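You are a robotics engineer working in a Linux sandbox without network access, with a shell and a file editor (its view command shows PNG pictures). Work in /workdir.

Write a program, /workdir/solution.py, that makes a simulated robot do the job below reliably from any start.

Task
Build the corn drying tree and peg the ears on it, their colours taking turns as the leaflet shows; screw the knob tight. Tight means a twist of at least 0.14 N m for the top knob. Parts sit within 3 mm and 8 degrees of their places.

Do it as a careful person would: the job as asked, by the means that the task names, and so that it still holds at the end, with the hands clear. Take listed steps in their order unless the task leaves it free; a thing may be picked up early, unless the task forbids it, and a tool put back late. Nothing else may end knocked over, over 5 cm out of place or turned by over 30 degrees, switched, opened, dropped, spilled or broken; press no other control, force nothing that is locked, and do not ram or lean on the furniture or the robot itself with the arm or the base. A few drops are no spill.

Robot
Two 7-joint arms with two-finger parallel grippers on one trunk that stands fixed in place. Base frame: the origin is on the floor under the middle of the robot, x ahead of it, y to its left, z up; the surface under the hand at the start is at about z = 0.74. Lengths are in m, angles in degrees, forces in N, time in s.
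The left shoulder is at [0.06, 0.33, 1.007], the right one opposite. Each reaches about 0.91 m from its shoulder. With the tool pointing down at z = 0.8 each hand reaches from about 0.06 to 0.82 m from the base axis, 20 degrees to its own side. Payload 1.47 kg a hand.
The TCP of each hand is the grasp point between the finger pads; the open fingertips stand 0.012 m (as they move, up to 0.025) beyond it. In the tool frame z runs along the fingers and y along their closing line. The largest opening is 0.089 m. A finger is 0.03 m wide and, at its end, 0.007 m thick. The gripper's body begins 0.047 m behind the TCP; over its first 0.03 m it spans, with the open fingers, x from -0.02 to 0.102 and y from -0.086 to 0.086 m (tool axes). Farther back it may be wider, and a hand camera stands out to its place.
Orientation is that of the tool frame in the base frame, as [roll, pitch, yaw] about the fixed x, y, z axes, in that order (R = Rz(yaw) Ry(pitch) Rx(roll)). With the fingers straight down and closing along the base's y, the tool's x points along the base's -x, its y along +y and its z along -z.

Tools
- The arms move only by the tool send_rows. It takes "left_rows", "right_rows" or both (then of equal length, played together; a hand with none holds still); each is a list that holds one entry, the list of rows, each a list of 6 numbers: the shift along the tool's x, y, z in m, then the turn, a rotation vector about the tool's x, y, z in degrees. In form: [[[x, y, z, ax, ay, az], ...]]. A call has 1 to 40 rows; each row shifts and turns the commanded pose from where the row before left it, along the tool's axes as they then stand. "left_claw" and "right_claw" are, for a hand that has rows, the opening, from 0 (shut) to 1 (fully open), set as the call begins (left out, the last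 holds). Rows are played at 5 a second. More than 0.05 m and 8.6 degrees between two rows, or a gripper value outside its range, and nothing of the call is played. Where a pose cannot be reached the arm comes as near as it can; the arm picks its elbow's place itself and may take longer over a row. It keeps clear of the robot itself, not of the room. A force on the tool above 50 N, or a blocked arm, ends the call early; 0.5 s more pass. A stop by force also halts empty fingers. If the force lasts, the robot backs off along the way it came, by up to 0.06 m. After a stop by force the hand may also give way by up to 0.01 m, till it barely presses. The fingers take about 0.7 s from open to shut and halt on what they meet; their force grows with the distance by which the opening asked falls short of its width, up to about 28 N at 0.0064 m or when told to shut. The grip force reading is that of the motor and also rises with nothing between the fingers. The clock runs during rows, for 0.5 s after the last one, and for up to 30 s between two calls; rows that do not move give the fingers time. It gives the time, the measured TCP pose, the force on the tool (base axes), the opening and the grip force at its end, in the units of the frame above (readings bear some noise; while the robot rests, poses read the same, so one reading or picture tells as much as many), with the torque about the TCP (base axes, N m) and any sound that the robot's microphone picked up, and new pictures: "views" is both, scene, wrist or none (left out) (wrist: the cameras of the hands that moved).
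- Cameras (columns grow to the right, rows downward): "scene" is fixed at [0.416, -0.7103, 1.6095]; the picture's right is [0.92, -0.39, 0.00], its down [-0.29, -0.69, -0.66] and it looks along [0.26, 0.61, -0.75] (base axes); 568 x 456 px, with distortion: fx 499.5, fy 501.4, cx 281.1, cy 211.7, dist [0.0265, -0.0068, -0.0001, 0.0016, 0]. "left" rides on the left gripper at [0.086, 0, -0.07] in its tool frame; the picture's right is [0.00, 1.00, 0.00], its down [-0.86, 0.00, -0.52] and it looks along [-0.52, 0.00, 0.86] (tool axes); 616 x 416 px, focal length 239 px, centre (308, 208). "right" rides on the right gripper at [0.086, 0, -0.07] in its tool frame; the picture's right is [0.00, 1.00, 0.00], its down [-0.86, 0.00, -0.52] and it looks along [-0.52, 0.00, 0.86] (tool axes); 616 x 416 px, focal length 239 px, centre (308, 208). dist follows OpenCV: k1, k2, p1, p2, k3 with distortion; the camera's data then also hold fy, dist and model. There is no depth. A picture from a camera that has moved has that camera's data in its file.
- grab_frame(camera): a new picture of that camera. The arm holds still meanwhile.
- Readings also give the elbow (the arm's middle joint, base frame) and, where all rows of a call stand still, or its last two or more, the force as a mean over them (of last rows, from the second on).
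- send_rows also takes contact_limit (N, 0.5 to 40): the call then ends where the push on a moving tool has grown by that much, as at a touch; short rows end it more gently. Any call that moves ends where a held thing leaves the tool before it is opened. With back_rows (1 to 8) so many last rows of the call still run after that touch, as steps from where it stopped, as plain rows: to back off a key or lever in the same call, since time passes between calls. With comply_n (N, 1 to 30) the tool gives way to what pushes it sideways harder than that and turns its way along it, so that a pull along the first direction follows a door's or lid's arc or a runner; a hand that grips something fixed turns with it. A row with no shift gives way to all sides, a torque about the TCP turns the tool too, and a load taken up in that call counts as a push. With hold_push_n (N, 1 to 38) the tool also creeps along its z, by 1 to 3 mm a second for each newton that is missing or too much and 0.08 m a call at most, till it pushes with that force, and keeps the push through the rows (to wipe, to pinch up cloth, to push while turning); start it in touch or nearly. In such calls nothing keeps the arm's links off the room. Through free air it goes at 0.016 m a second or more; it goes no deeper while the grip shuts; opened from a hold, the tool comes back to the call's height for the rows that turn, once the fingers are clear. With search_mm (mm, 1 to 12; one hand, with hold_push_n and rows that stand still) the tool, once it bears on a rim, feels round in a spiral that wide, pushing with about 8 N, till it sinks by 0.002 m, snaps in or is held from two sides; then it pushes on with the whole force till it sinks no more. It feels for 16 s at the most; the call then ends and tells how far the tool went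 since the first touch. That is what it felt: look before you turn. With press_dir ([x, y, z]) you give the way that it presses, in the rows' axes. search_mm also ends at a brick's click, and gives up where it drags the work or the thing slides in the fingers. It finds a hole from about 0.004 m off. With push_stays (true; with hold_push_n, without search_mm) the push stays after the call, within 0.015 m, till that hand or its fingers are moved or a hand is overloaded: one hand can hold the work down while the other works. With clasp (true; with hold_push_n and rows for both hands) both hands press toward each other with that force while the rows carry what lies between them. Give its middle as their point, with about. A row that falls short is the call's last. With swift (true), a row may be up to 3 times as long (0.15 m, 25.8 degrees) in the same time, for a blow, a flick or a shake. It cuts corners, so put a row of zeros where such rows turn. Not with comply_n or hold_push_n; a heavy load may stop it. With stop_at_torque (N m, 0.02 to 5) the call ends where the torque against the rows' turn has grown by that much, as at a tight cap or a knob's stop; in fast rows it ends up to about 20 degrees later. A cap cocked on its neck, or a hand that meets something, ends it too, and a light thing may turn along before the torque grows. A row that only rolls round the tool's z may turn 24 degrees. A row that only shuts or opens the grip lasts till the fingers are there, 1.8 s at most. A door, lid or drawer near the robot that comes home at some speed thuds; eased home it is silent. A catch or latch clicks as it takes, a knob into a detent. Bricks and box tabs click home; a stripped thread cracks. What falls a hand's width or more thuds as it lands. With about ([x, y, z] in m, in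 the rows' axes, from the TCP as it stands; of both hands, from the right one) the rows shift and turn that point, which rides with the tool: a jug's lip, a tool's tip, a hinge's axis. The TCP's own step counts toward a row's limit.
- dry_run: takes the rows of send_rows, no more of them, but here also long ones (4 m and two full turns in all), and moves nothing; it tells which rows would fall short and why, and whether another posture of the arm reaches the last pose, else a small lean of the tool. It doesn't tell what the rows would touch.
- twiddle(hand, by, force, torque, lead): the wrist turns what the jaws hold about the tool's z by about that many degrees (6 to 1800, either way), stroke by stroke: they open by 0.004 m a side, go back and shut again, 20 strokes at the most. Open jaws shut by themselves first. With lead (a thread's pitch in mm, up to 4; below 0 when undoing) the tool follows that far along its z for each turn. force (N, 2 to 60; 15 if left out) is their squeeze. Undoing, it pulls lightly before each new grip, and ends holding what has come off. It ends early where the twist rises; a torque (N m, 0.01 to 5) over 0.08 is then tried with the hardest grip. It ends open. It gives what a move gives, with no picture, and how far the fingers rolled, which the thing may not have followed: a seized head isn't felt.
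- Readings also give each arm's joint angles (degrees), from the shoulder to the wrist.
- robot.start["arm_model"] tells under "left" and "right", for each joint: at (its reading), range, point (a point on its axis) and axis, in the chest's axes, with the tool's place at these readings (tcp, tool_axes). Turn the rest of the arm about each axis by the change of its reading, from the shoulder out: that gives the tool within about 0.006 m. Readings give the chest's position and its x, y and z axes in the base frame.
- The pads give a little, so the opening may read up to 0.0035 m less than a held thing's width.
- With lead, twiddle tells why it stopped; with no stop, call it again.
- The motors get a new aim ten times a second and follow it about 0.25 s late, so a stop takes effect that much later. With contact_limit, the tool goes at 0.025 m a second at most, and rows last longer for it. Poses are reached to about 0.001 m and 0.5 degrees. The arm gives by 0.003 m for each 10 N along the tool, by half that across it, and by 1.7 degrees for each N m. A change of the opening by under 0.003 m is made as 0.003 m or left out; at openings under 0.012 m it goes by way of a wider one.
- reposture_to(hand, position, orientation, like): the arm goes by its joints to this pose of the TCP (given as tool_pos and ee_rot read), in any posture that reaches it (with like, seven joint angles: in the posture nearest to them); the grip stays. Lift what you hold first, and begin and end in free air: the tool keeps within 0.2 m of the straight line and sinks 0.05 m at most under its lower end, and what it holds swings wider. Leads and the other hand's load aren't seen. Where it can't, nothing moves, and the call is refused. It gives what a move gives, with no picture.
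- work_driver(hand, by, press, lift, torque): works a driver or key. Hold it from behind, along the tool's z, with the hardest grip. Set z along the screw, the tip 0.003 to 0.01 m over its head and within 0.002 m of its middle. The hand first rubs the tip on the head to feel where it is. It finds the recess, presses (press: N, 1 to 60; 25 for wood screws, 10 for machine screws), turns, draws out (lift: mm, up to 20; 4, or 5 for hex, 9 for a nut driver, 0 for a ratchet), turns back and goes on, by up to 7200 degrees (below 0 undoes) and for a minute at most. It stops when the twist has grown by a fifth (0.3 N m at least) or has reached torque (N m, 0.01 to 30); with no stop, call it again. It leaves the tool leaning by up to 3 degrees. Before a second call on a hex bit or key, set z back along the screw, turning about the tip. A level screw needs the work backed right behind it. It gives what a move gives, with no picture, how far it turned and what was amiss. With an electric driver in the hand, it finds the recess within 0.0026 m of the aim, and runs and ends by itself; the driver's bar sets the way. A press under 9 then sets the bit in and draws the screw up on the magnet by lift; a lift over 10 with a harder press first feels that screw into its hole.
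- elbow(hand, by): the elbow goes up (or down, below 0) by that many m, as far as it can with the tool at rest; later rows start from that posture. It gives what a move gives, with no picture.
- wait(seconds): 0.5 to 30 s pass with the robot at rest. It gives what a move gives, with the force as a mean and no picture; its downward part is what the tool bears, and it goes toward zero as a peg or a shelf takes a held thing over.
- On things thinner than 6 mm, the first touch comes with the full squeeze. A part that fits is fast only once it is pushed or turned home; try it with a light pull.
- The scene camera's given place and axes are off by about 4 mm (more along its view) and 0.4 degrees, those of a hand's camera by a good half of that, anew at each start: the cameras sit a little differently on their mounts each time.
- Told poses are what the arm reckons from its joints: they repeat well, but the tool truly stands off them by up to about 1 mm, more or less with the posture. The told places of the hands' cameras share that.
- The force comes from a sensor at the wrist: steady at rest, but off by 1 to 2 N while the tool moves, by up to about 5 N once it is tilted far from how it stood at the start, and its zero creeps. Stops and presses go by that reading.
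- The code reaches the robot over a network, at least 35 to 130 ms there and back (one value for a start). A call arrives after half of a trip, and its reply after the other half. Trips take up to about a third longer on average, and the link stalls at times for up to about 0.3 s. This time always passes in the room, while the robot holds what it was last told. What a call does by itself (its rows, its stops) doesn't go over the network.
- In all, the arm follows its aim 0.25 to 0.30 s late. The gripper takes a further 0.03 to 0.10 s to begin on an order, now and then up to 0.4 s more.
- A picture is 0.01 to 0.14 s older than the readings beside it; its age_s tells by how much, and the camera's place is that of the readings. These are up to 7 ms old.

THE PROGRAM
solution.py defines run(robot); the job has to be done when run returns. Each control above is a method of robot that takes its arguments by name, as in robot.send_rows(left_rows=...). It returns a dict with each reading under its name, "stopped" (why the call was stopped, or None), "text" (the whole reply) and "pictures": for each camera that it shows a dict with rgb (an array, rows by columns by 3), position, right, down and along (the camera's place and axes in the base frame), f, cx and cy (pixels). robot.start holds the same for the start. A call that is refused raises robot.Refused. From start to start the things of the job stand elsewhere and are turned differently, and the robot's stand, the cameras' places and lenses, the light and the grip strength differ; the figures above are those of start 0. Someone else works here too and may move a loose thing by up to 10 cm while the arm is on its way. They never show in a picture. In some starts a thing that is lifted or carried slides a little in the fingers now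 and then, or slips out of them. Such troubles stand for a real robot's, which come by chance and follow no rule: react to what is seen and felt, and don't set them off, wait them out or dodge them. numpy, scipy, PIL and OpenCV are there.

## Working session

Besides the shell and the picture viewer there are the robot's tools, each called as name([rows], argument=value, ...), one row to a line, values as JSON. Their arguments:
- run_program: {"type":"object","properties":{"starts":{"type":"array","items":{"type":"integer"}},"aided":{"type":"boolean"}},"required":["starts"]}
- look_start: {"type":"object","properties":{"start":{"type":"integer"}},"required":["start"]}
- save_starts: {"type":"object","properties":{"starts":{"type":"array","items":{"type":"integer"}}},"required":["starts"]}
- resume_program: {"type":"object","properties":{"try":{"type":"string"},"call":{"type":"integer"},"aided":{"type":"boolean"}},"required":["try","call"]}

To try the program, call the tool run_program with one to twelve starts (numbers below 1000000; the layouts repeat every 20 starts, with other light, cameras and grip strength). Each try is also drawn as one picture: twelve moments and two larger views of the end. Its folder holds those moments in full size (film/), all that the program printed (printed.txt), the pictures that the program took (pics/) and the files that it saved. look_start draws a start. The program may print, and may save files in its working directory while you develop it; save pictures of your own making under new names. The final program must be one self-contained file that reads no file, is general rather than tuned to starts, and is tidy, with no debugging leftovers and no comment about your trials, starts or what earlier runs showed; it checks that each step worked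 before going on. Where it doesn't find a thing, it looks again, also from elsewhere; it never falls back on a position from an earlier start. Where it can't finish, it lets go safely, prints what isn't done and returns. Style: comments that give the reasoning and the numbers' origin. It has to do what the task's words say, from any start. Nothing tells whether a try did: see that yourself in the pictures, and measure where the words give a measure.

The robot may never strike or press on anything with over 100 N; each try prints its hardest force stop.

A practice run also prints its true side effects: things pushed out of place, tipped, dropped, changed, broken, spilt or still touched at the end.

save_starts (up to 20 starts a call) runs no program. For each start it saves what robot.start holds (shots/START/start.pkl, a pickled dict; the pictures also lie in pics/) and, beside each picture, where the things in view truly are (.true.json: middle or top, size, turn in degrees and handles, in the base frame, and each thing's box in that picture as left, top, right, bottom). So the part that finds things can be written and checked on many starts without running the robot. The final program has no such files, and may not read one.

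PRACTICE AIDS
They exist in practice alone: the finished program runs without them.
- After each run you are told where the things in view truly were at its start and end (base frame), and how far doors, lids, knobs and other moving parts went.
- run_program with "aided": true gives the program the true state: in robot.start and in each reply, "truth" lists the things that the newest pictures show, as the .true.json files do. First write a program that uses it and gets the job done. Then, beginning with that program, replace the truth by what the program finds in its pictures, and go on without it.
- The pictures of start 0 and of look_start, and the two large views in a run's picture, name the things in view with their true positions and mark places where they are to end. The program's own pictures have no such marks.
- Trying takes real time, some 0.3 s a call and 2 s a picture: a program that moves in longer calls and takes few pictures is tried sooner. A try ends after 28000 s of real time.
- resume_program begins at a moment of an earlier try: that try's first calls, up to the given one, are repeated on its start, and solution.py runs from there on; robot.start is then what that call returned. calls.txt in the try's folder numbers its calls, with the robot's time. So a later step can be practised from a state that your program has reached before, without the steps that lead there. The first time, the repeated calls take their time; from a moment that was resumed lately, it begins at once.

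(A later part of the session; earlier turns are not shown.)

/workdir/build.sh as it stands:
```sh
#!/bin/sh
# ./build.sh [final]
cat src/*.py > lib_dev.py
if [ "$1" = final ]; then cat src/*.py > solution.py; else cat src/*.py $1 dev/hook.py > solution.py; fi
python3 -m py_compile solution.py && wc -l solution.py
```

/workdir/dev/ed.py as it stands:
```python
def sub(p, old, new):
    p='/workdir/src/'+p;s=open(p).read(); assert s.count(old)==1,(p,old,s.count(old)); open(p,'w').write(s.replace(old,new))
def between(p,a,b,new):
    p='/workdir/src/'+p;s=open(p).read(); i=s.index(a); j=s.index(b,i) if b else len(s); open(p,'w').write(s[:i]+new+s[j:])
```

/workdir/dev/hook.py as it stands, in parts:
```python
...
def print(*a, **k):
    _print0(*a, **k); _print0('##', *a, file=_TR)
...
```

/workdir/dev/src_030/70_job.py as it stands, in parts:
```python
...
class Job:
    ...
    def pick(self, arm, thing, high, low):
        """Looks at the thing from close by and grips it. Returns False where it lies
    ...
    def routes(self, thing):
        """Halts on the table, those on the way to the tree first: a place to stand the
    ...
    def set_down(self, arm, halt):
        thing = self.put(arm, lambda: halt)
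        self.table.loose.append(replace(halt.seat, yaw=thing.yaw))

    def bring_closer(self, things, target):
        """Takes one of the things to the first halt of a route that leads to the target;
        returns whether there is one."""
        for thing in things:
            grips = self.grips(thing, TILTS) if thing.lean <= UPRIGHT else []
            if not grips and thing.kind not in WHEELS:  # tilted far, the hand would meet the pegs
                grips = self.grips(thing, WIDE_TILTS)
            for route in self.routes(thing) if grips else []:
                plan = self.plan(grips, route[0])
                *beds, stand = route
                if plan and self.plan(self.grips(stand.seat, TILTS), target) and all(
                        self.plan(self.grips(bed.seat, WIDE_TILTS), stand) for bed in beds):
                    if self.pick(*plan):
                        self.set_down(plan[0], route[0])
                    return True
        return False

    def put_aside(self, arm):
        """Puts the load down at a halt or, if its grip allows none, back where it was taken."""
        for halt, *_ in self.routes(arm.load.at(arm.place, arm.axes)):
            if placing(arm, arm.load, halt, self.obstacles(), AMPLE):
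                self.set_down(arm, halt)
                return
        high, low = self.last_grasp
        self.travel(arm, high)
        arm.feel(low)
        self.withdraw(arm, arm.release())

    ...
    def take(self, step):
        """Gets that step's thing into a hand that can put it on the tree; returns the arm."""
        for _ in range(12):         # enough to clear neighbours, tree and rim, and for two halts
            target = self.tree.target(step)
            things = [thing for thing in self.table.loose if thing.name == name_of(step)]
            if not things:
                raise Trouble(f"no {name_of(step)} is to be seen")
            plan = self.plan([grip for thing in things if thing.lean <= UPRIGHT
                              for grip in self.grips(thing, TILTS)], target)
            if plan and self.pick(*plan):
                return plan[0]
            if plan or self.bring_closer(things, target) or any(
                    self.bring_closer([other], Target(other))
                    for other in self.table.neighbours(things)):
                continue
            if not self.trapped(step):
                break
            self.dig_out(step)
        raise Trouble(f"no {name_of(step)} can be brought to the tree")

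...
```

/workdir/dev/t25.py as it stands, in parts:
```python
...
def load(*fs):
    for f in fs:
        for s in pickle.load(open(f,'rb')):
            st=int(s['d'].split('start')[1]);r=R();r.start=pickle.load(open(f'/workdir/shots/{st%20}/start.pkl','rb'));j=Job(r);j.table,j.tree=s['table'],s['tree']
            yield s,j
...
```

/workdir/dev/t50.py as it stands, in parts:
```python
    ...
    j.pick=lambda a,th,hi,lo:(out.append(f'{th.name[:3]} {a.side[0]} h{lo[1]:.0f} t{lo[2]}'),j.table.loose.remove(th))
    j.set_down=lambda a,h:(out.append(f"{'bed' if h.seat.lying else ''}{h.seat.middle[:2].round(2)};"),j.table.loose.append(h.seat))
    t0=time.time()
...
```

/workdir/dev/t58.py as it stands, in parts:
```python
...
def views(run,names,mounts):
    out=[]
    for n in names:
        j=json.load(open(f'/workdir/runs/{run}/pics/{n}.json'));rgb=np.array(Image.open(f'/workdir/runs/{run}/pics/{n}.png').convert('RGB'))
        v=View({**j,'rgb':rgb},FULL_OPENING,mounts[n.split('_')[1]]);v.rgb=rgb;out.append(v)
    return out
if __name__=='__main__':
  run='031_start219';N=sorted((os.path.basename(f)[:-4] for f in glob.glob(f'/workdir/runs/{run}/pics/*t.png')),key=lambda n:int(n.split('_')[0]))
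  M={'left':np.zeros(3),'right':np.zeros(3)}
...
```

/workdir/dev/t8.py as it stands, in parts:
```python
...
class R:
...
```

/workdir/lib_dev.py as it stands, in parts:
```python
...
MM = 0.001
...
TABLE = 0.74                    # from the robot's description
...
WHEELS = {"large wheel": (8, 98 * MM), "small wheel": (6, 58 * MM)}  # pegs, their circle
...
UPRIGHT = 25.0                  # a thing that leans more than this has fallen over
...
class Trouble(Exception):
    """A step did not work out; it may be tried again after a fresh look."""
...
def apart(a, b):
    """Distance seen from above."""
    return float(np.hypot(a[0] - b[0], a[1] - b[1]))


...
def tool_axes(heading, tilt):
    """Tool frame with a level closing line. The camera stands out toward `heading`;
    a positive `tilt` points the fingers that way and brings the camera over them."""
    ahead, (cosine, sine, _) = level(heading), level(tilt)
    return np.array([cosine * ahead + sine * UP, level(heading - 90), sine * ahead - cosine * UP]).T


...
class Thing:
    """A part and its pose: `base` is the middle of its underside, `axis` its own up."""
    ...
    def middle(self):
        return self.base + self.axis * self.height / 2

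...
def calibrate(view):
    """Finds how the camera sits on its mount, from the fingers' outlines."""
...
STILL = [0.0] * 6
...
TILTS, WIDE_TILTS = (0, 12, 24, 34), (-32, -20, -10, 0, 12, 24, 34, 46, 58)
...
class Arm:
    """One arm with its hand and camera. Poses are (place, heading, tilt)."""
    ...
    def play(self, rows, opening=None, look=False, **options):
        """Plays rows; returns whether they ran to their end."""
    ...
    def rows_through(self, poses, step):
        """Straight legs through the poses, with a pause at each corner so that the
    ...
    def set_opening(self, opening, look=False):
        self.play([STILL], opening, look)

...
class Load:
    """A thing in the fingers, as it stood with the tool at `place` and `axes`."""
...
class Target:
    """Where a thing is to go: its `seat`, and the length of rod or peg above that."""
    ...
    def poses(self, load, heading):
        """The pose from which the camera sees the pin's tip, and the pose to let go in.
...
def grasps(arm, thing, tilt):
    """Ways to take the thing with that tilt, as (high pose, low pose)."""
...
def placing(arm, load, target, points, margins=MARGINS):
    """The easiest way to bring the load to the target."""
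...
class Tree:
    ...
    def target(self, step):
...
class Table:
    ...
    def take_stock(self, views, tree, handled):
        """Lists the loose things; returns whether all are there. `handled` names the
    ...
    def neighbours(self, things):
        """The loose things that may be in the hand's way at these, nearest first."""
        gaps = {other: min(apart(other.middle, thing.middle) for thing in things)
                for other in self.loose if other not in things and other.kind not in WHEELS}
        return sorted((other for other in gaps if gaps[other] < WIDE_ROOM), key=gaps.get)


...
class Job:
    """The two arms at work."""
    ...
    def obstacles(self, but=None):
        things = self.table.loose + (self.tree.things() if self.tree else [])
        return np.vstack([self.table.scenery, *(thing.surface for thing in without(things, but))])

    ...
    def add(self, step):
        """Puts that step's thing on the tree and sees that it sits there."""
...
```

View /workdir/v/a.png

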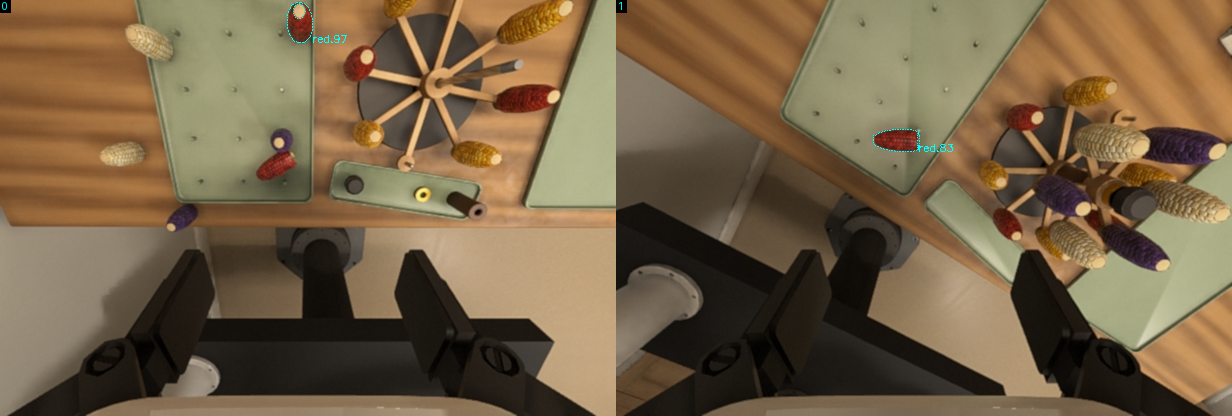

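```bash
cd /workdir/dev; cat > t59.py <<'E'
from t58 import *
r=R();r.start=pickle.load(open('/workdir/shots/19/start.pkl','rb'));j=Job(r)
for j.tree,j.table in pickle.load(open('cache/219.pkl','rb')):
    step=('large wheel',1);tg=j.tree.target(step);print('seat',tg.seat.base,tg.seat.axis,[round(apart(a.shoulder,tg.seat.base),3) for a in j.arms])
    sc=j.table.scenery;d=np.hypot(*(sc-tg.seat.base).T[:2]);print(' scenery',len(sc),sc[np.argsort(d)[:5]].round(3).tolist())
    t=Thing('ear',np.array([.5,-.3,TABLE]),colour='red')
    for a in j.arms:
        for tilt in TILTS:
            hi,lo=next(grasps(a,t,tilt));L=Load(t,lo[0],tool_axes(*lo[1:]))
            P=[placing(a,L,tg,pts) for pts in(j.obstacles(),j.obstacles()[len(sc):],sc[:1])]
            print('  ',a.side,tilt,[p and (round(float(p[0]),1),round(p[2][1])) for p in P])
E
python3 t59.py; python3 - <<'E'
import json
for n in ['122_left','127_left','128_left','131_left','132_left']:
    j=json.load(open(f'/workdir/runs/031_start219/pics/{n}.json'));print(n,[round(x,3) for x in j['position']],[round(x,2) for x in j['along']])
E
```

```text
seat [ 0.744 -0.1    0.785] [-0.004  0.002  1.   ] [0.808, 0.722]
 scenery 230 [[0.892, -0.109, 0.76], [0.892, -0.079, 0.76], [0.892, -0.139, 0.76], [0.892, -0.169, 0.76], [0.907, -0.109, 0.79]]
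   left 0 [None, None, None]
   left 12 [None, None, None]
   left 24 [None, None, None]
   left 34 [(2.0, -50), (2.0, -50), (1.3, -30)]
   right 0 [None, None, None]
   right 12 [(0.7, 20), (0.7, 20), (0.7, 20)]
   right 24 [(1.0, 20), (1.0, 20), (0.8, 30)]
   right 34 [(1.5, 60), (1.5, 60), (1.3, -20)]
seat [ 0.743 -0.1    0.785] [-0.004  0.002  1.   ] [0.807, 0.72]
 scenery 230 [[0.892, -0.109, 0.76], [0.892, -0.079, 0.76], [0.892, -0.139, 0.76], [0.892, -0.169, 0.76], [0.907, -0.109, 0.79]]
   left 0 [None, None, None]
   left 12 [None, None, None]
   left 24 [None, None, None]
   left 34 [None, None, (1.2, -30)]
   right 0 [None, None, None]
   right 12 [None, None, (0.7, 20)]
   right 24 [None, None, (0.8, 30)]
   right 34 [None, None, (1.3, -20)]
122_left [0.663, -0.209, 1.005] [-0.08, 0.06, -1.0]
127_left [0.664, -0.211, 0.991] [-0.09, 0.08, -0.99]
128_left [0.645, 0.173, 0.916] [-0.5, 0.13, -0.86]
131_left [0.614, -0.047, 0.955] [-0.36, 0.37, -0.85]
132_left [0.613, 0.071, 1.115] [-0.36, -0.0, -0.93]
```

```bash
cd /workdir/dev; cat > /tmp/e.py <<'E'
import sys;sys.path.insert(0,'/workdir/dev')
from ed import *
between('70_job.py','    def bring_closer(','    def put_aside(','''    def bring_closer(self, things, target=None):
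        """Takes one of the things to the first halt of a route that leads to the target,
        or with no target just out of the way; returns whether there is such a route."""
        for thing in things:
            grips = self.grips(thing, TILTS) if thing.lean <= UPRIGHT else []
            if not grips and thing.kind not in WHEELS:  # tilted far, the hand would meet the pegs
                grips = self.grips(thing, WIDE_TILTS)
            for route in self.routes(thing) if grips else []:
                plan = self.plan(grips, route[0])
                *beds, stand = route
                legs = [(stand, TILTS, target), *((bed, WIDE_TILTS, stand) for bed in beds)]
                if plan and all(self.plan(self.grips(halt.seat, tilts), goal)
                                for halt, tilts, goal in legs if goal):
                    if self.pick(*plan):
                        self.set_down(plan[0], route[0])
                    return True
        return False

''')
sub('70_job.py','''                    self.bring_closer([other], Target(other))
                    for other in self.table.neighbours(things)):''','''                    self.bring_closer([other]) for other in self.table.neighbours(things)):''')
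E
python3 /tmp/e.py; cat > t60.py <<'E'
from t58 import *
run='031_start219';N=sorted((os.path.basename(f)[:-4] for f in glob.glob(f'/workdir/runs/{run}/pics/*t.png')),key=lambda n:int(n.split('_')[0]))
M={'left':np.zeros(3),'right':np.zeros(3)}
for v in views(run,N[:2],M):calibrate(v)
r=R();r.start=pickle.load(open('/workdir/shots/19/start.pkl','rb'));j=Job(r);step=('large wheel',1)
j.tree,j.table=pickle.load(open('cache/219.pkl','rb'))[0];i=N.index('151_left');print(j.table.take_stock(views(run,N[i:i+6],M),j.tree,'red ear'),[(t.middle,t.axis,t.score) for t in j.table.loose if t.name=='red ear'])
j.pick=lambda a,th,hi,lo:(print(f'{th.name} {th.middle} {a.side[0]} h{lo[1]:.0f} t{lo[2]} {time.time()-t0:.0f}s'),j.table.loose.remove(th))
j.set_down=lambda a,h:(print(f"   {'bed' if h.seat.lying else ''}{h.seat.middle[:2].round(2)};"),j.table.loose.append(h.seat))
t0=time.time();j.take(step)
E
python3 t60.py; cat drop2.py
```

```text
True [(array([0.54 , 0.117, 0.758]), array([-0.52 ,  0.847, -0.116]), np.float64(0.8125))]
purple ear [0.579 0.105 0.776] r h5 t24 1s
   [ 0.81 -0.09];
red ear [0.54  0.117 0.758] r h122 t0 8s
   bed[ 0.54 -0.24];
red ear [ 0.54  -0.24   0.755] r h90 t58 8s
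   [ 0.54 -0.24];
red ear [ 0.54  -0.24   0.772] r h-35 t12 9s


# ---- dev: open the fingers on the way, to practise the recovery ----
_move0 = Arm.move; _rng = []; _dropped = Counter()
P_DROP = {'short spacer': .4, 'long spacer': .2, 'washer': .8, 'knob': 1}
SKIP_EARS = True
def _move1(s, *poses, step=0.04, **o):
    import sys
    if not _rng: _rng.append(np.random.default_rng(int(abs(s.robot.start['left_tool_pos'][0]) * 1e4)))
    r = _rng[0]; f = sys._getframe(1); names = []
    while f: names.append(f.f_code.co_name); f = f.f_back
    if s.load and names[0] == 'go' and 'set_down' not in names and apart(s.place, poses[-1][0]) > 0.05 \
            and _dropped[s.load.thing.name] < 1:
        _dropped[s.load.thing.name] += 1
        if r.random() < P_DROP.get(s.load.thing.kind, 0):
            rows = s.rows_through(poses, step); k = min(len(rows), r.choice([2, 3, 3, 4]))
            s.play(rows[:k]); s.play(rows[k:k + 2] + [STILL], s.opening + 4 * MM); print('DROP', s.load.thing.name, s.place.round(2), s.reply['time']); s.set_opening(0)
            raise Trouble('dev')
    return _move0(s, *poses, step=step, **o)
Arm.move = _move1
TRIES = 5
if SKIP_EARS:
    _insist0 = Job.insist
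    Job.insist = lambda s, step: step[1] is not None or _insist0(s, step)
    Job.tighten = lambda s: setattr(s, 'tight', True)
```

```bash
cd /workdir; cat > dev/drop4.py <<'E'


# ---- dev: open the fingers on an ear's way, to practise the recovery ----
_move0 = Arm.move; _rng = []; _step = [None]; _dropped = set()
def _move1(s, *poses, step=0.04, **o):
    import sys
    if not _rng: _rng.append(np.random.default_rng(int(abs(s.robot.start['left_tool_pos'][0]) * 1e4)))
    r = _rng[0]; f = sys._getframe(1); names = []
    while f: names.append(f.f_code.co_name); f = f.f_back
    if s.load and s.load.thing.kind == 'ear' and names[0] == 'go' and 'set_down' not in names and 'dig_out' not in names \
            and apart(s.place, poses[-1][0]) > 0.05 and _step[0] not in _dropped:
        _dropped.add(_step[0])
        if r.random() < 0.22:
            rows = s.rows_through(poses, step); k = int(r.integers(2, max(3, 0.7 * len(rows))))
            s.play(rows[:k]); s.play(rows[k:k + 2] + [STILL], s.opening + 4 * MM); print('DROP', s.load.thing.name, s.place.round(2), _step[0], s.reply['time']); s.set_opening(0)
            raise Trouble('dev')
    return _move0(s, *poses, step=step, **o)
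Arm.move = _move1
TRIES = 5
_insist0 = Job.insist
def _insist1(s, step):
    _step[0] = step; return _insist0(s, step)
Job.insist = _insist1
Job.tighten = lambda s: setattr(s, 'tight', True)
_take_off0 = Job.take_off
def _take_off1(s):
    _TR.write(f'## OFF {s.tree.done[-1:]}\n'); _take_off0(s)
Job.take_off = _take_off1
E
./build.sh dev/drop4.py
```

```text
1921 solution.py
```

run_program(starts=[221,223,226,229,231,234,236,239], aided=true)

```text
start 221: the program ran to its end; ended at 1361 s after 460 calls; force stops 0; side effects: none; picture: runs/032_start221/film.png
truly, at the start (base frame, m): drying tree foot middle [0.68, 0.007, 0.827], turned 148.0 degrees; short spacer middle [0.498, 0.063, 0.754], turned -86.0 degrees; large peg wheel middle [0.593, -0.279, 0.758], turned -90.0 degrees; yellow corn ear middle [0.775, 0.386, 0.776], turned -90.0 degrees; red corn ear middle [0.626, 0.319, 0.776], turned 145.0 degrees; yellow corn ear middle [0.71, 0.32, 0.776], turned -90.0 degrees; red corn ear middle [0.471, 0.476, 0.772], turned -1.0 degrees; yellow corn ear middle [0.515, 0.254, 0.776], turned -90.0 degrees; red corn ear middle [0.816, 0.452, 0.772], turned -130.0 degrees; yellow corn ear middle [0.68, 0.463, 0.772], turned 134.0 degrees; red corn ear middle [0.645, 0.254, 0.776], turned -90.0 degrees; long spacer middle [0.505, -0.05, 0.774], turned -86.0 degrees; small peg wheel middle [0.775, -0.277, 0.758], turned -90.0 degrees; purple corn ear middle [0.774, 0.292, 0.776], turned -3.0 degrees; cream corn ear middle [0.645, 0.386, 0.776], turned -90.0 degrees; purple corn ear middle [0.535, 0.398, 0.776], turned -142.0 degrees
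truly, at the end (base frame, m): drying tree foot middle [0.657, -0.028, 0.827], turned 148.0 degrees; short spacer middle [0.657, -0.028, 0.767], turned -58.0 degrees; large peg wheel middle [0.657, -0.028, 0.791], turned -32.0 degrees; yellow corn ear middle [0.562, -0.05, 0.817], turned -134.0 degrees; red corn ear middle [0.574, 0.024, 0.817], turned 22.0 degrees; yellow corn ear middle [0.679, -0.123, 0.817], turned -45.0 degrees; red corn ear middle [0.709, 0.056, 0.817], turned -96.0 degrees; yellow corn ear middle [0.635, 0.068, 0.817], turned -102.0 degrees; red corn ear middle [0.605, -0.11, 0.817], turned 161.0 degrees; yellow corn ear middle [0.752, -0.006, 0.817], turned 159.0 degrees; red corn ear middle [0.739, -0.079, 0.817], turned -95.0 degrees; long spacer middle [0.657, -0.028, 0.833], turned -39.0 degrees; small peg wheel middle [0.657, -0.028, 0.877], turned -76.0 degrees; purple corn ear middle [0.699, 0.013, 0.903], turned -88.0 degrees; cream corn ear middle [0.616, -0.068, 0.903], turned -105.0 degrees; purple corn ear middle [0.601, -0.012, 0.903], turned 175.0 degrees
DROP yellow ear [0.67 0.22 0.87] ('large wheel', 4) 156.1
Mishap: dev
DROP yellow ear [0.54 0.22 0.87] ('large wheel', 2) 219.6
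Mishap: dev
DROP red ear [0.74 0.16 0.89] ('large wheel', 1) 303.6
Mishap: dev
DROP purple ear [0.55 0.32 0.88] ('small wheel', 2) 552.2
Mishap: dev
DROP purple ear [0.65 0.01 0.98] ('small wheel', 4) 610.5
Mishap: dev
Mishap: no purple ear is to be seen
Mishap: no purple ear is to be seen
Mishap: no purple ear is to be seen
Mishap: no purple ear is to be seen
Mishap: the cream ear does not go down to its seat
Mishap: no purple ear is to be seen
Mishap: no purple ear is to be seen
Mishap: no purple ear is to be seen
Mishap: no purple ear is to be seen
Mishap: no purple ear is to be seen
Not done: the tree lacks 1 x purple ear
real 1610 cpu 148 pics 263

start 223: the program ran to its end; ended at 917 s after 308 calls; force stops 0; side effects: none; picture: runs/032_start223/film.png
truly, at the start (base frame, m): drying tree foot middle [0.502, 0.069, 0.827], turned -70.0 degrees; short spacer middle [0.304, 0.066, 0.754], turned -91.0 degrees; large peg wheel middle [0.388, -0.26, 0.758], turned -90.0 degrees; yellow corn ear middle [0.586, 0.401, 0.776], turned -37.0 degrees; red corn ear middle [0.312, 0.477, 0.772], turned -66.0 degrees; yellow corn ear middle [0.596, 0.459, 0.772], turned 56.0 degrees; red corn ear middle [0.337, 0.396, 0.776], turned 115.0 degrees; yellow corn ear middle [0.315, 0.254, 0.776], turned -90.0 degrees; red corn ear middle [0.445, 0.32, 0.776], turned -90.0 degrees; yellow corn ear middle [0.5, 0.465, 0.772], turned 93.0 degrees; red corn ear middle [0.365, 0.227, 0.776], turned -157.0 degrees; long spacer middle [0.301, -0.047, 0.774], turned -91.0 degrees; small peg wheel middle [0.57, -0.26, 0.758], turned -90.0 degrees; purple corn ear middle [0.554, 0.293, 0.776], turned 121.0 degrees; cream corn ear middle [0.445,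 0.386, 0.776], turned -90.0 degrees; purple corn ear middle [0.398, 0.343, 0.776], turned -72.0 degrees
truly, at the end (base frame, m): drying tree foot middle [0.502, 0.069, 0.827], turned -70.0 degrees; short spacer middle [0.503, 0.069, 0.767], turned -69.0 degrees; large peg wheel middle [0.502, 0.069, 0.791], turned -66.0 degrees; yellow corn ear middle [0.462, 0.159, 0.817], turned -64.0 degrees; red corn ear middle [0.538, 0.16, 0.817], turned -122.0 degrees; yellow corn ear middle [0.412, 0.029, 0.817], turned -26.0 degrees; red corn ear middle [0.468, -0.023, 0.817], turned 61.0 degrees; yellow corn ear middle [0.542, -0.021, 0.817], turned -108.0 degrees; red corn ear middle [0.411, 0.104, 0.817], turned -113.0 degrees; yellow corn ear middle [0.592, 0.109, 0.817], turned 58.0 degrees; red corn ear middle [0.594, 0.034, 0.817], turned 138.0 degrees; long spacer middle [0.502, 0.068, 0.833], turned -102.0 degrees; small peg wheel middle [0.502, 0.069, 0.877], turned -66.0 degrees; purple corn ear middle [0.551, 0.174, 0.755], turned 76.0 degrees; cream corn ear middle [0.468, 0.023, 0.903], turned 163.0 degrees; purple corn ear middle [0.536, 0.115, 0.903], turned -58.0 degrees
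DROP purple ear [0.47 0.12 0.96] ('small wheel', 2) 417.9
Mishap: dev
Mishap: nothing can be taken off the tree to make room
Mishap: nothing can be taken off the tree to make room
Mishap: nothing can be taken off the tree to make room
Mishap: nothing can be taken off the tree to make room
Mishap: nothing can be taken off the tree to make room
Mishap: nothing can be taken off the tree to make room
Mishap: nothing can be taken off the tree to make room
Mishap: nothing can be taken off the tree to make room
Mishap: nothing can be taken off the tree to make room
Mishap: nothing can be taken off the tree to make room
Not done: the tree lacks 1 x purple ear
real 1208 cpu 91 pics 159

start 226: the program ran to its end; ended at 622 s after 224 calls; force stops 0; side effects: none; picture: runs/032_start226/film.png
truly, at the start (base frame, m): drying tree foot middle [0.599, 0.049, 0.827], turned -94.0 degrees; short spacer middle [0.36, 0.039, 0.754], turned -86.0 degrees; large peg wheel middle [0.438, -0.31, 0.758], turned -90.0 degrees; yellow corn ear middle [0.497, 0.251, 0.776], turned -160.0 degrees; red corn ear middle [0.37, 0.252, 0.776], turned -80.0 degrees; yellow corn ear middle [0.667, 0.395, 0.772], turned 128.0 degrees; red corn ear middle [0.473, 0.426, 0.772], turned -73.0 degrees; yellow corn ear middle [0.365, 0.204, 0.776], turned -90.0 degrees; red corn ear middle [0.679, 0.255, 0.772], turned -154.0 degrees; yellow corn ear middle [0.56, 0.336, 0.776], turned -90.0 degrees; red corn ear middle [0.495, 0.204, 0.776], turned -90.0 degrees; long spacer middle [0.369, -0.074, 0.774], turned -86.0 degrees; small peg wheel middle [0.62, -0.31, 0.758], turned -90.0 degrees; purple corn ear middle [0.592, 0.413, 0.772], turned -35.0 degrees; cream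 corn ear middle [0.495, 0.336, 0.776], turned -90.0 degrees; purple corn ear middle [0.406, 0.31, 0.776], turned -106.0 degrees
truly, at the end (base frame, m): drying tree foot middle [0.599, 0.049, 0.827], turned -94.0 degrees; large peg wheel middle [0.598, 0.049, 0.791], turned -50.0 degrees; yellow corn ear middle [0.535, 0.124, 0.817], turned -107.0 degrees; red corn ear middle [0.5, 0.058, 0.817], turned -134.0 degrees; yellow corn ear middle [0.673, 0.113, 0.817], turned 104.0 degrees; red corn ear middle [0.607, 0.147, 0.817], turned -107.0 degrees; yellow corn ear middle [0.661, -0.026, 0.817], turned -54.0 degrees; red corn ear middle [0.59, -0.048, 0.817], turned 176.0 degrees; yellow corn ear middle [0.523, -0.013, 0.817], turned -134.0 degrees; red corn ear middle [0.696, 0.041, 0.817], turned -142.0 degrees; long spacer middle [0.599, 0.049, 0.833], turned -87.0 degrees; small peg wheel middle [0.599, 0.049, 0.877], turned -49.0 degrees; purple corn ear middle [0.656, 0.06, 0.903], turned -88.0 degrees; cream corn ear middle [0.543, 0.039, 0.903], turned -96.0 degrees; purple corn ear middle [0.561, 0.093, 0.903], turned -131.0 degrees; cream corn ear middle [0.618, 0.104, 0.903], turned -122.0 degrees
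DROP red ear [0.51 0.36 0.87] ('large wheel', 1) 201.4
Mishap: dev
DROP purple ear [0.45 0.18 0.88] ('small wheel', 4) 469.4
Mishap: dev
DROP cream ear [0.46 0.29 0.9 ] ('small wheel', 1) 529.4
Mishap: dev
Done: the tree is built, the knob is tight and all ears are pegged.
real 928 cpu 43 pics 89

start 229: the program ran to its end; ended at 600 s after 210 calls; force stops 0; side effects: none; picture: runs/032_start229/film.png
truly, at the start (base frame, m): drying tree foot middle [0.682, -0.176, 0.827], turned -150.0 degrees; short spacer middle [0.438, -0.109, 0.754], turned -86.0 degrees; large peg wheel middle [0.538, -0.471, 0.758], turned -94.0 degrees; yellow corn ear middle [0.725, 0.186, 0.776], turned -90.0 degrees; red corn ear middle [0.45, 0.194, 0.776], turned -11.0 degrees; yellow corn ear middle [0.732, 0.067, 0.776], turned -19.0 degrees; red corn ear middle [0.475, 0.275, 0.772], turned 24.0 degrees; yellow corn ear middle [0.465, 0.054, 0.776], turned -90.0 degrees; red corn ear middle [0.599, 0.094, 0.776], turned -32.0 degrees; yellow corn ear middle [0.589, 0.258, 0.772], turned 40.0 degrees; red corn ear middle [0.609, 0.036, 0.776], turned 64.0 degrees; long spacer middle [0.446, -0.222, 0.774], turned -86.0 degrees; small peg wheel middle [0.719, -0.484, 0.758], turned -94.0 degrees; purple corn ear middle [0.784, 0.173, 0.772], turned -122.0 degrees; cream corn ear middle [0.611, 0.155, 0.776], turned 104.0 degrees; purple corn ear middle [0.47, 0.154, 0.776], turned -129.0 degrees
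truly, at the end (base frame, m): drying tree foot middle [0.604, -0.127, 0.827], turned -171.0 degrees; short spacer middle [0.604, -0.127, 0.767], turned -67.0 degrees; large peg wheel middle [0.604, -0.126, 0.791], turned -57.0 degrees; yellow corn ear middle [0.522, -0.18, 0.817], turned -113.0 degrees; red corn ear middle [0.584, -0.222, 0.817], turned 11.0 degrees; yellow corn ear middle [0.658, -0.208, 0.817], turned -5.0 degrees; red corn ear middle [0.625, -0.031, 0.817], turned -12.0 degrees; yellow corn ear middle [0.55, -0.044, 0.817], turned -107.0 degrees; red corn ear middle [0.508, -0.107, 0.817], turned -52.0 degrees; yellow corn ear middle [0.687, -0.073, 0.817], turned 43.0 degrees; red corn ear middle [0.7, -0.146, 0.817], turned 35.0 degrees; long spacer middle [0.604, -0.127, 0.833], turned -49.0 degrees; small peg wheel middle [0.604, -0.127, 0.877], turned -57.0 degrees; purple corn ear middle [0.577, -0.178, 0.903], turned -89.0 degrees; cream corn ear middle [0.63, -0.075, 0.903], turned 59.0 degrees; purple corn ear middle [0.573, -0.078, 0.903], turned -145.0 degrees
DROP yellow ear [0.65 0.05 0.88] ('large wheel', 4) 151.2
Mishap: dev
Done: the tree is built, the knob is tight and all ears are pegged.
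real 973 cpu 40 pics 78

start 231: the program ran to its end; ended at 1510 s after 412 calls; force stops 0; side effects: none; picture: runs/032_start231/film.png
truly, at the start (base frame, m): drying tree foot middle [0.572, -0.12, 0.827], turned 101.0 degrees; short spacer middle [0.341, -0.104, 0.754], turned -93.0 degrees; large peg wheel middle [0.432, -0.424, 0.758], turned -94.0 degrees; yellow corn ear middle [0.633, 0.262, 0.776], turned -139.0 degrees; red corn ear middle [0.47, 0.233, 0.776], turned -23.0 degrees; yellow corn ear middle [0.56, 0.17, 0.776], turned -90.0 degrees; red corn ear middle [0.347, 0.256, 0.776], turned -67.0 degrees; yellow corn ear middle [0.351, 0.079, 0.776], turned -7.0 degrees; red corn ear middle [0.685, 0.19, 0.772], turned -60.0 degrees; yellow corn ear middle [0.395, 0.334, 0.772], turned -45.0 degrees; red corn ear middle [0.495, 0.104, 0.776], turned -90.0 degrees; long spacer middle [0.334, -0.216, 0.774], turned -93.0 degrees; small peg wheel middle [0.613, -0.438, 0.758], turned -94.0 degrees; purple corn ear middle [0.625, 0.17, 0.776], turned -90.0 degrees; cream corn ear middle [0.539, 0.295, 0.772], turned -161.0 degrees; purple corn ear middle [0.43, 0.17, 0.776], turned -90.0 degrees
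truly, at the end (base frame, m): drying tree foot middle [0.572, -0.12, 0.827], turned 101.0 degrees; short spacer middle [0.572, -0.12, 0.767], turned -100.0 degrees; large peg wheel middle [0.572, -0.12, 0.791], turned -55.0 degrees; yellow corn ear middle [0.653, -0.063, 0.816], turned -146.0 degrees; red corn ear middle [0.475, -0.102, 0.817], turned -106.0 degrees; yellow corn ear middle [0.491, -0.175, 0.818], turned -157.0 degrees; red corn ear middle [0.589, -0.024, 0.816], turned -82.0 degrees; yellow corn ear middle [0.516, -0.039, 0.816], turned -44.0 degrees; red corn ear middle [0.555, -0.215, 0.818], turned -106.0 degrees; yellow corn ear middle [0.357, 0.417, 0.755], turned -126.0 degrees; red corn ear middle [0.668, -0.137, 0.817], turned -94.0 degrees; long spacer middle [0.572, -0.12, 0.833], turned -80.0 degrees; small peg wheel middle [0.572, -0.12, 0.877], turned -53.0 degrees; purple corn ear middle [0.63, -0.112, 0.903], turned -76.0 degrees; cream corn ear middle [0.595, -0.066, 0.902], turned -156.0 degrees; purple corn ear middle [0.538, -0.073, 0.902], turned -105.0 degrees
DROP yellow ear [0.64 0.19 0.87] ('large wheel', 0) 112.1
Mishap: dev
DROP yellow ear [0.44 0.1  0.88] ('large wheel', 4) 174.9
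Mishap: dev
Mishap: the left hand fell short of its aim
Mishap: the left hand fell short of its aim
Mishap: the left hand fell short of its aim
Mishap: the left hand fell short of its aim
Mishap: the left hand fell short of its aim
DROP purple ear [ 0.59 -0.09  0.98] ('small wheel', 0) 601.1
Mishap: dev
Mishap: nothing can be taken off the tree to make room
Mishap: nothing can be taken off the tree to make room
Mishap: nothing can be taken off the tree to make room
Mishap: nothing can be taken off the tree to make room
Mishap: nothing can be taken off the tree to make room
Mishap: no yellow ear can be brought to the tree
Mishap: no yellow ear can be brought to the tree
Mishap: no yellow ear can be brought to the tree
Mishap: no yellow ear can be brought to the tree
Mishap: no yellow ear can be brought to the tree
Mishap: nothing can be taken off the tree to make room
Mishap: nothing can be taken off the tree to make room
Mishap: nothing can be taken off the tree to make room
Mishap: nothing can be taken off the tree to make room
Mishap: nothing can be taken off the tree to make room
Not done: the tree lacks 1 x yellow ear, 1 x purple ear
real 4443 cpu 2856 pics 223

start 234: the program ran to its end; ended at 1460 s after 479 calls; force stops 0; side effects: none; picture: runs/032_start234/film.png
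truly, at the start (base frame, m): drying tree foot middle [0.589, 0.016, 0.827], turned 177.0 degrees; short spacer middle [0.405, 0.063, 0.754], turned -85.0 degrees; large peg wheel middle [0.492, -0.237, 0.758], turned -92.0 degrees; yellow corn ear middle [0.655, 0.461, 0.772], turned -126.0 degrees; red corn ear middle [0.375, 0.458, 0.772], turned -129.0 degrees; yellow corn ear middle [0.734, 0.381, 0.772], turned 5.0 degrees; red corn ear middle [0.415, 0.386, 0.776], turned -90.0 degrees; yellow corn ear middle [0.415, 0.254, 0.776], turned -90.0 degrees; red corn ear middle [0.543, 0.272, 0.776], turned -147.0 degrees; yellow corn ear middle [0.59, 0.34, 0.776], turned -1.0 degrees; red corn ear middle [0.692, 0.241, 0.776], turned 176.0 degrees; long spacer middle [0.415, -0.049, 0.774], turned -85.0 degrees; small peg wheel middle [0.674, -0.242, 0.758], turned -92.0 degrees; purple corn ear middle [0.64, 0.328, 0.776], turned -27.0 degrees; cream corn ear middle [0.545, 0.386, 0.776], turned -90.0 degrees; purple corn ear middle [0.478, 0.478, 0.772], turned 32.0 degrees
truly, at the end (base frame, m): drying tree foot middle [0.589, 0.016, 0.827], turned 177.0 degrees; short spacer middle [0.589, 0.016, 0.767], turned -90.0 degrees; large peg wheel middle [0.589, 0.016, 0.791], turned -56.0 degrees; yellow corn ear middle [0.534, 0.098, 0.817], turned -141.0 degrees; red corn ear middle [0.608, 0.113, 0.817], turned 163.0 degrees; yellow corn ear middle [0.508, -0.037, 0.817], turned -37.0 degrees; red corn ear middle [0.507, 0.091, 0.755], turned 107.0 degrees; yellow corn ear middle [0.643, -0.065, 0.817], turned 156.0 degrees; red corn ear middle [0.569, -0.08, 0.817], turned -113.0 degrees; yellow corn ear middle [0.67, 0.071, 0.817], turned -8.0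 degrees; red corn ear middle [0.493, 0.035, 0.817], turned -110.0 degrees; long spacer middle [0.589, 0.016, 0.833], turned -141.0 degrees; small peg wheel middle [0.589, 0.016, 0.877], turned -86.0 degrees; purple corn ear middle [0.537, 0.042, 0.903], turned -73.0 degrees; cream corn ear middle [0.585, 0.075, 0.903], turned -176.0 degrees; purple corn ear middle [0.637, 0.049, 0.903], turned 17.0 degrees
DROP red ear [0.51 0.05 0.9 ] ('large wheel', 5) 221.8
Mishap: dev
DROP red ear [0.59 0.15 0.89] ('large wheel', 3) 284.2
Mishap: dev
Mishap: the fingers met something beside the large wheel
Mishap: the large wheel does not come off the tree
Mishap: the large wheel does not come off the tree
Mishap: the large wheel does not come off the tree
Mishap: the large wheel does not come off the tree
Mishap: nothing can be taken off the tree to make room
Mishap: nothing can be taken off the tree to make room
Mishap: nothing can be taken off the tree to make room
Mishap: nothing can be taken off the tree to make room
Mishap: nothing can be taken off the tree to make room
Not done: the tree lacks 1 x red ear
real 1829 cpu 208 pics 226

start 236: the program ran to its end; ended at 859 s after 291 calls; force stops 0; side effects: none; picture: runs/032_start236/film.png
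truly, at the start (base frame, m): drying tree foot middle [0.729, -0.082, 0.827], turned -29.0 degrees; short spacer middle [0.499, -0.055, 0.754], turned -83.0 degrees; large peg wheel middle [0.588, -0.36, 0.758], turned -90.0 degrees; yellow corn ear middle [0.774, 0.36, 0.772], turned -152.0 degrees; red corn ear middle [0.558, 0.287, 0.776], turned -146.0 degrees; yellow corn ear middle [0.83, 0.29, 0.772], turned -25.0 degrees; red corn ear middle [0.454, 0.169, 0.772], turned -43.0 degrees; yellow corn ear middle [0.515, 0.154, 0.776], turned -90.0 degrees; red corn ear middle [0.761, 0.297, 0.776], turned -138.0 degrees; yellow corn ear middle [0.71, 0.286, 0.776], turned -90.0 degrees; red corn ear middle [0.683, 0.157, 0.776], turned -92.0 degrees; long spacer middle [0.512, -0.167, 0.774], turned -83.0 degrees; small peg wheel middle [0.77, -0.36, 0.758], turned -90.0 degrees; purple corn ear middle [0.834, 0.361, 0.772], turned 94.0 degrees; cream corn ear middle [0.644, 0.386, 0.772], turned -157.0 degrees; purple corn ear middle [0.549, 0.382, 0.772], turned 82.0 degrees
truly, at the end (base frame, m): drying tree foot middle [0.654, -0.051, 0.827], turned -32.0 degrees; short spacer middle [0.653, -0.051, 0.767], turned -61.0 degrees; large peg wheel middle [0.653, -0.051, 0.791], turned -61.0 degrees; yellow corn ear middle [0.739, -0.003, 0.817], turned 115.0 degrees; red corn ear middle [0.679, 0.044, 0.817], turned -172.0 degrees; yellow corn ear middle [0.7, -0.136, 0.817], turned -93.0 degrees; red corn ear middle [0.559, -0.024, 0.817], turned -88.0 degrees; red corn ear middle [0.747, -0.077, 0.817], turned 147.0 degrees; red corn ear middle [0.626, -0.145, 0.817], turned -129.0 degrees; long spacer middle [0.654, -0.051, 0.833], turned -45.0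 degrees; small peg wheel middle [0.654, -0.051, 0.877], turned -61.0 degrees; purple corn ear middle [0.711, -0.052, 0.903], turned 69.0 degrees; cream corn ear middle [0.683, -0.001, 0.903], turned -161.0 degrees; purple corn ear middle [0.625, -0.001, 0.903], turned 32.0 degrees; cream corn ear middle [0.596, -0.051, 0.903], turned -81.0 degrees; purple corn ear middle [0.624, -0.101, 0.903], turned -136.0 degrees
DROP yellow ear [0.8  0.22 0.87] ('large wheel', 0) 126.2
Mishap: dev
DROP yellow ear [0.54 0.12 0.87] ('large wheel', 2) 215.9
Mishap: dev
DROP purple ear [0.55 0.34 0.87] ('small wheel', 2) 600.8
Mishap: dev
DROP cream ear [0.71 0.03 0.97] ('small wheel', 5) 728.4
Mishap: dev
Done: the tree is built, the knob is tight and all ears are pegged.
real 1214 cpu 104 pics 114

start 239: the program ran to its end; ended at 1170 s after 394 calls; force stops 0; side effects: none; picture: runs/032_start239/film.png
truly, at the start (base frame, m): drying tree foot middle [0.718, -0.088, 0.827], turned -58.0 degrees; short spacer middle [0.504, -0.059, 0.754], turned -99.0 degrees; large peg wheel middle [0.588, -0.41, 0.758], turned -90.0 degrees; yellow corn ear middle [0.826, 0.259, 0.772], turned 23.0 degrees; red corn ear middle [0.562, 0.196, 0.776], turned 85.0 degrees; yellow corn ear middle [0.765, 0.296, 0.772], turned -158.0 degrees; red corn ear middle [0.626, 0.173, 0.776], turned -125.0 degrees; yellow corn ear middle [0.515, 0.104, 0.776], turned -90.0 degrees; red corn ear middle [0.832, 0.16, 0.772], turned -102.0 degrees; yellow corn ear middle [0.666, 0.312, 0.772], turned -78.0 degrees; red corn ear middle [0.714, 0.078, 0.776], turned 50.0 degrees; long spacer middle [0.486, -0.171, 0.774], turned -99.0 degrees; small peg wheel middle [0.77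, -0.41, 0.758], turned -90.0 degrees; purple corn ear middle [0.762, 0.144, 0.776], turned -29.0 degrees; cream corn ear middle [0.693, 0.258, 0.776], turned -166.0 degrees; purple corn ear middle [0.461, 0.264, 0.772], turned -67.0 degrees
truly, at the end (base frame, m): drying tree foot middle [0.65, -0.059, 0.827], turned -62.0 degrees; short spacer middle [0.65, -0.059, 0.767], turned -120.0 degrees; large peg wheel middle [0.65, -0.058, 0.791], turned -56.0 degrees; yellow corn ear middle [0.731, -0.003, 0.817], turned -24.0 degrees; red corn ear middle [0.669, 0.038, 0.817], turned 79.0 degrees; yellow corn ear middle [0.568, -0.112, 0.817], turned 164.0 degrees; red corn ear middle [0.746, -0.077, 0.817], turned -11.0 degrees; yellow corn ear middle [0.596, 0.023, 0.817], turned -99.0 degrees; red corn ear middle [0.631, -0.154, 0.817], turned -119.0 degrees; yellow corn ear middle [0.704, -0.14, 0.817], turned 159.0 degrees; red corn ear middle [0.553, -0.039, 0.817], turned 125.0 degrees; long spacer middle [0.65, -0.059, 0.833], turned -87.0 degrees; small peg wheel middle [0.65, -0.059, 0.877], turned -59.0 degrees; purple corn ear middle [0.62, -0.009, 0.903], turned -51.0 degrees; cream corn ear middle [0.68, -0.108, 0.903], turned 60.0 degrees; purple corn ear middle [0.708, -0.058, 0.903], turned -144.0 degrees
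DROP yellow ear [0.62 0.13 0.88] ('large wheel', 2) 168.8
Mishap: dev
Mishap: the left hand was stopped: stopped in row 10 (left hand): the arm was blocked (forearm on something outside); the commanded pose is now the measured one
Mishap: nothing can be taken off the tree to make room
Mishap: nothing can be taken off the tree to make room
Mishap: nothing can be taken off the tree to make room
Mishap: nothing can be taken off the tree to make room
Mishap: nothing can be taken off the tree to make room
DROP cream ear [0.64 0.09 0.95] ('small wheel', 3) 859.1
Mishap: dev
Mishap: the left hand was stopped: stopped in row 6 (left hand): the held thing left the tool; the commanded pose is now the measured one
Mishap: no purple ear can be brought to the tree
Mishap: nothing can be taken off the tree to make room
Mishap: nothing can be taken off the tree to make room
Mishap: nothing can be taken off the tree to make room
Mishap: nothing can be taken off the tree to make room
Not done: the tree lacks 1 x purple ear
real 1429 cpu 133 pics 199
```

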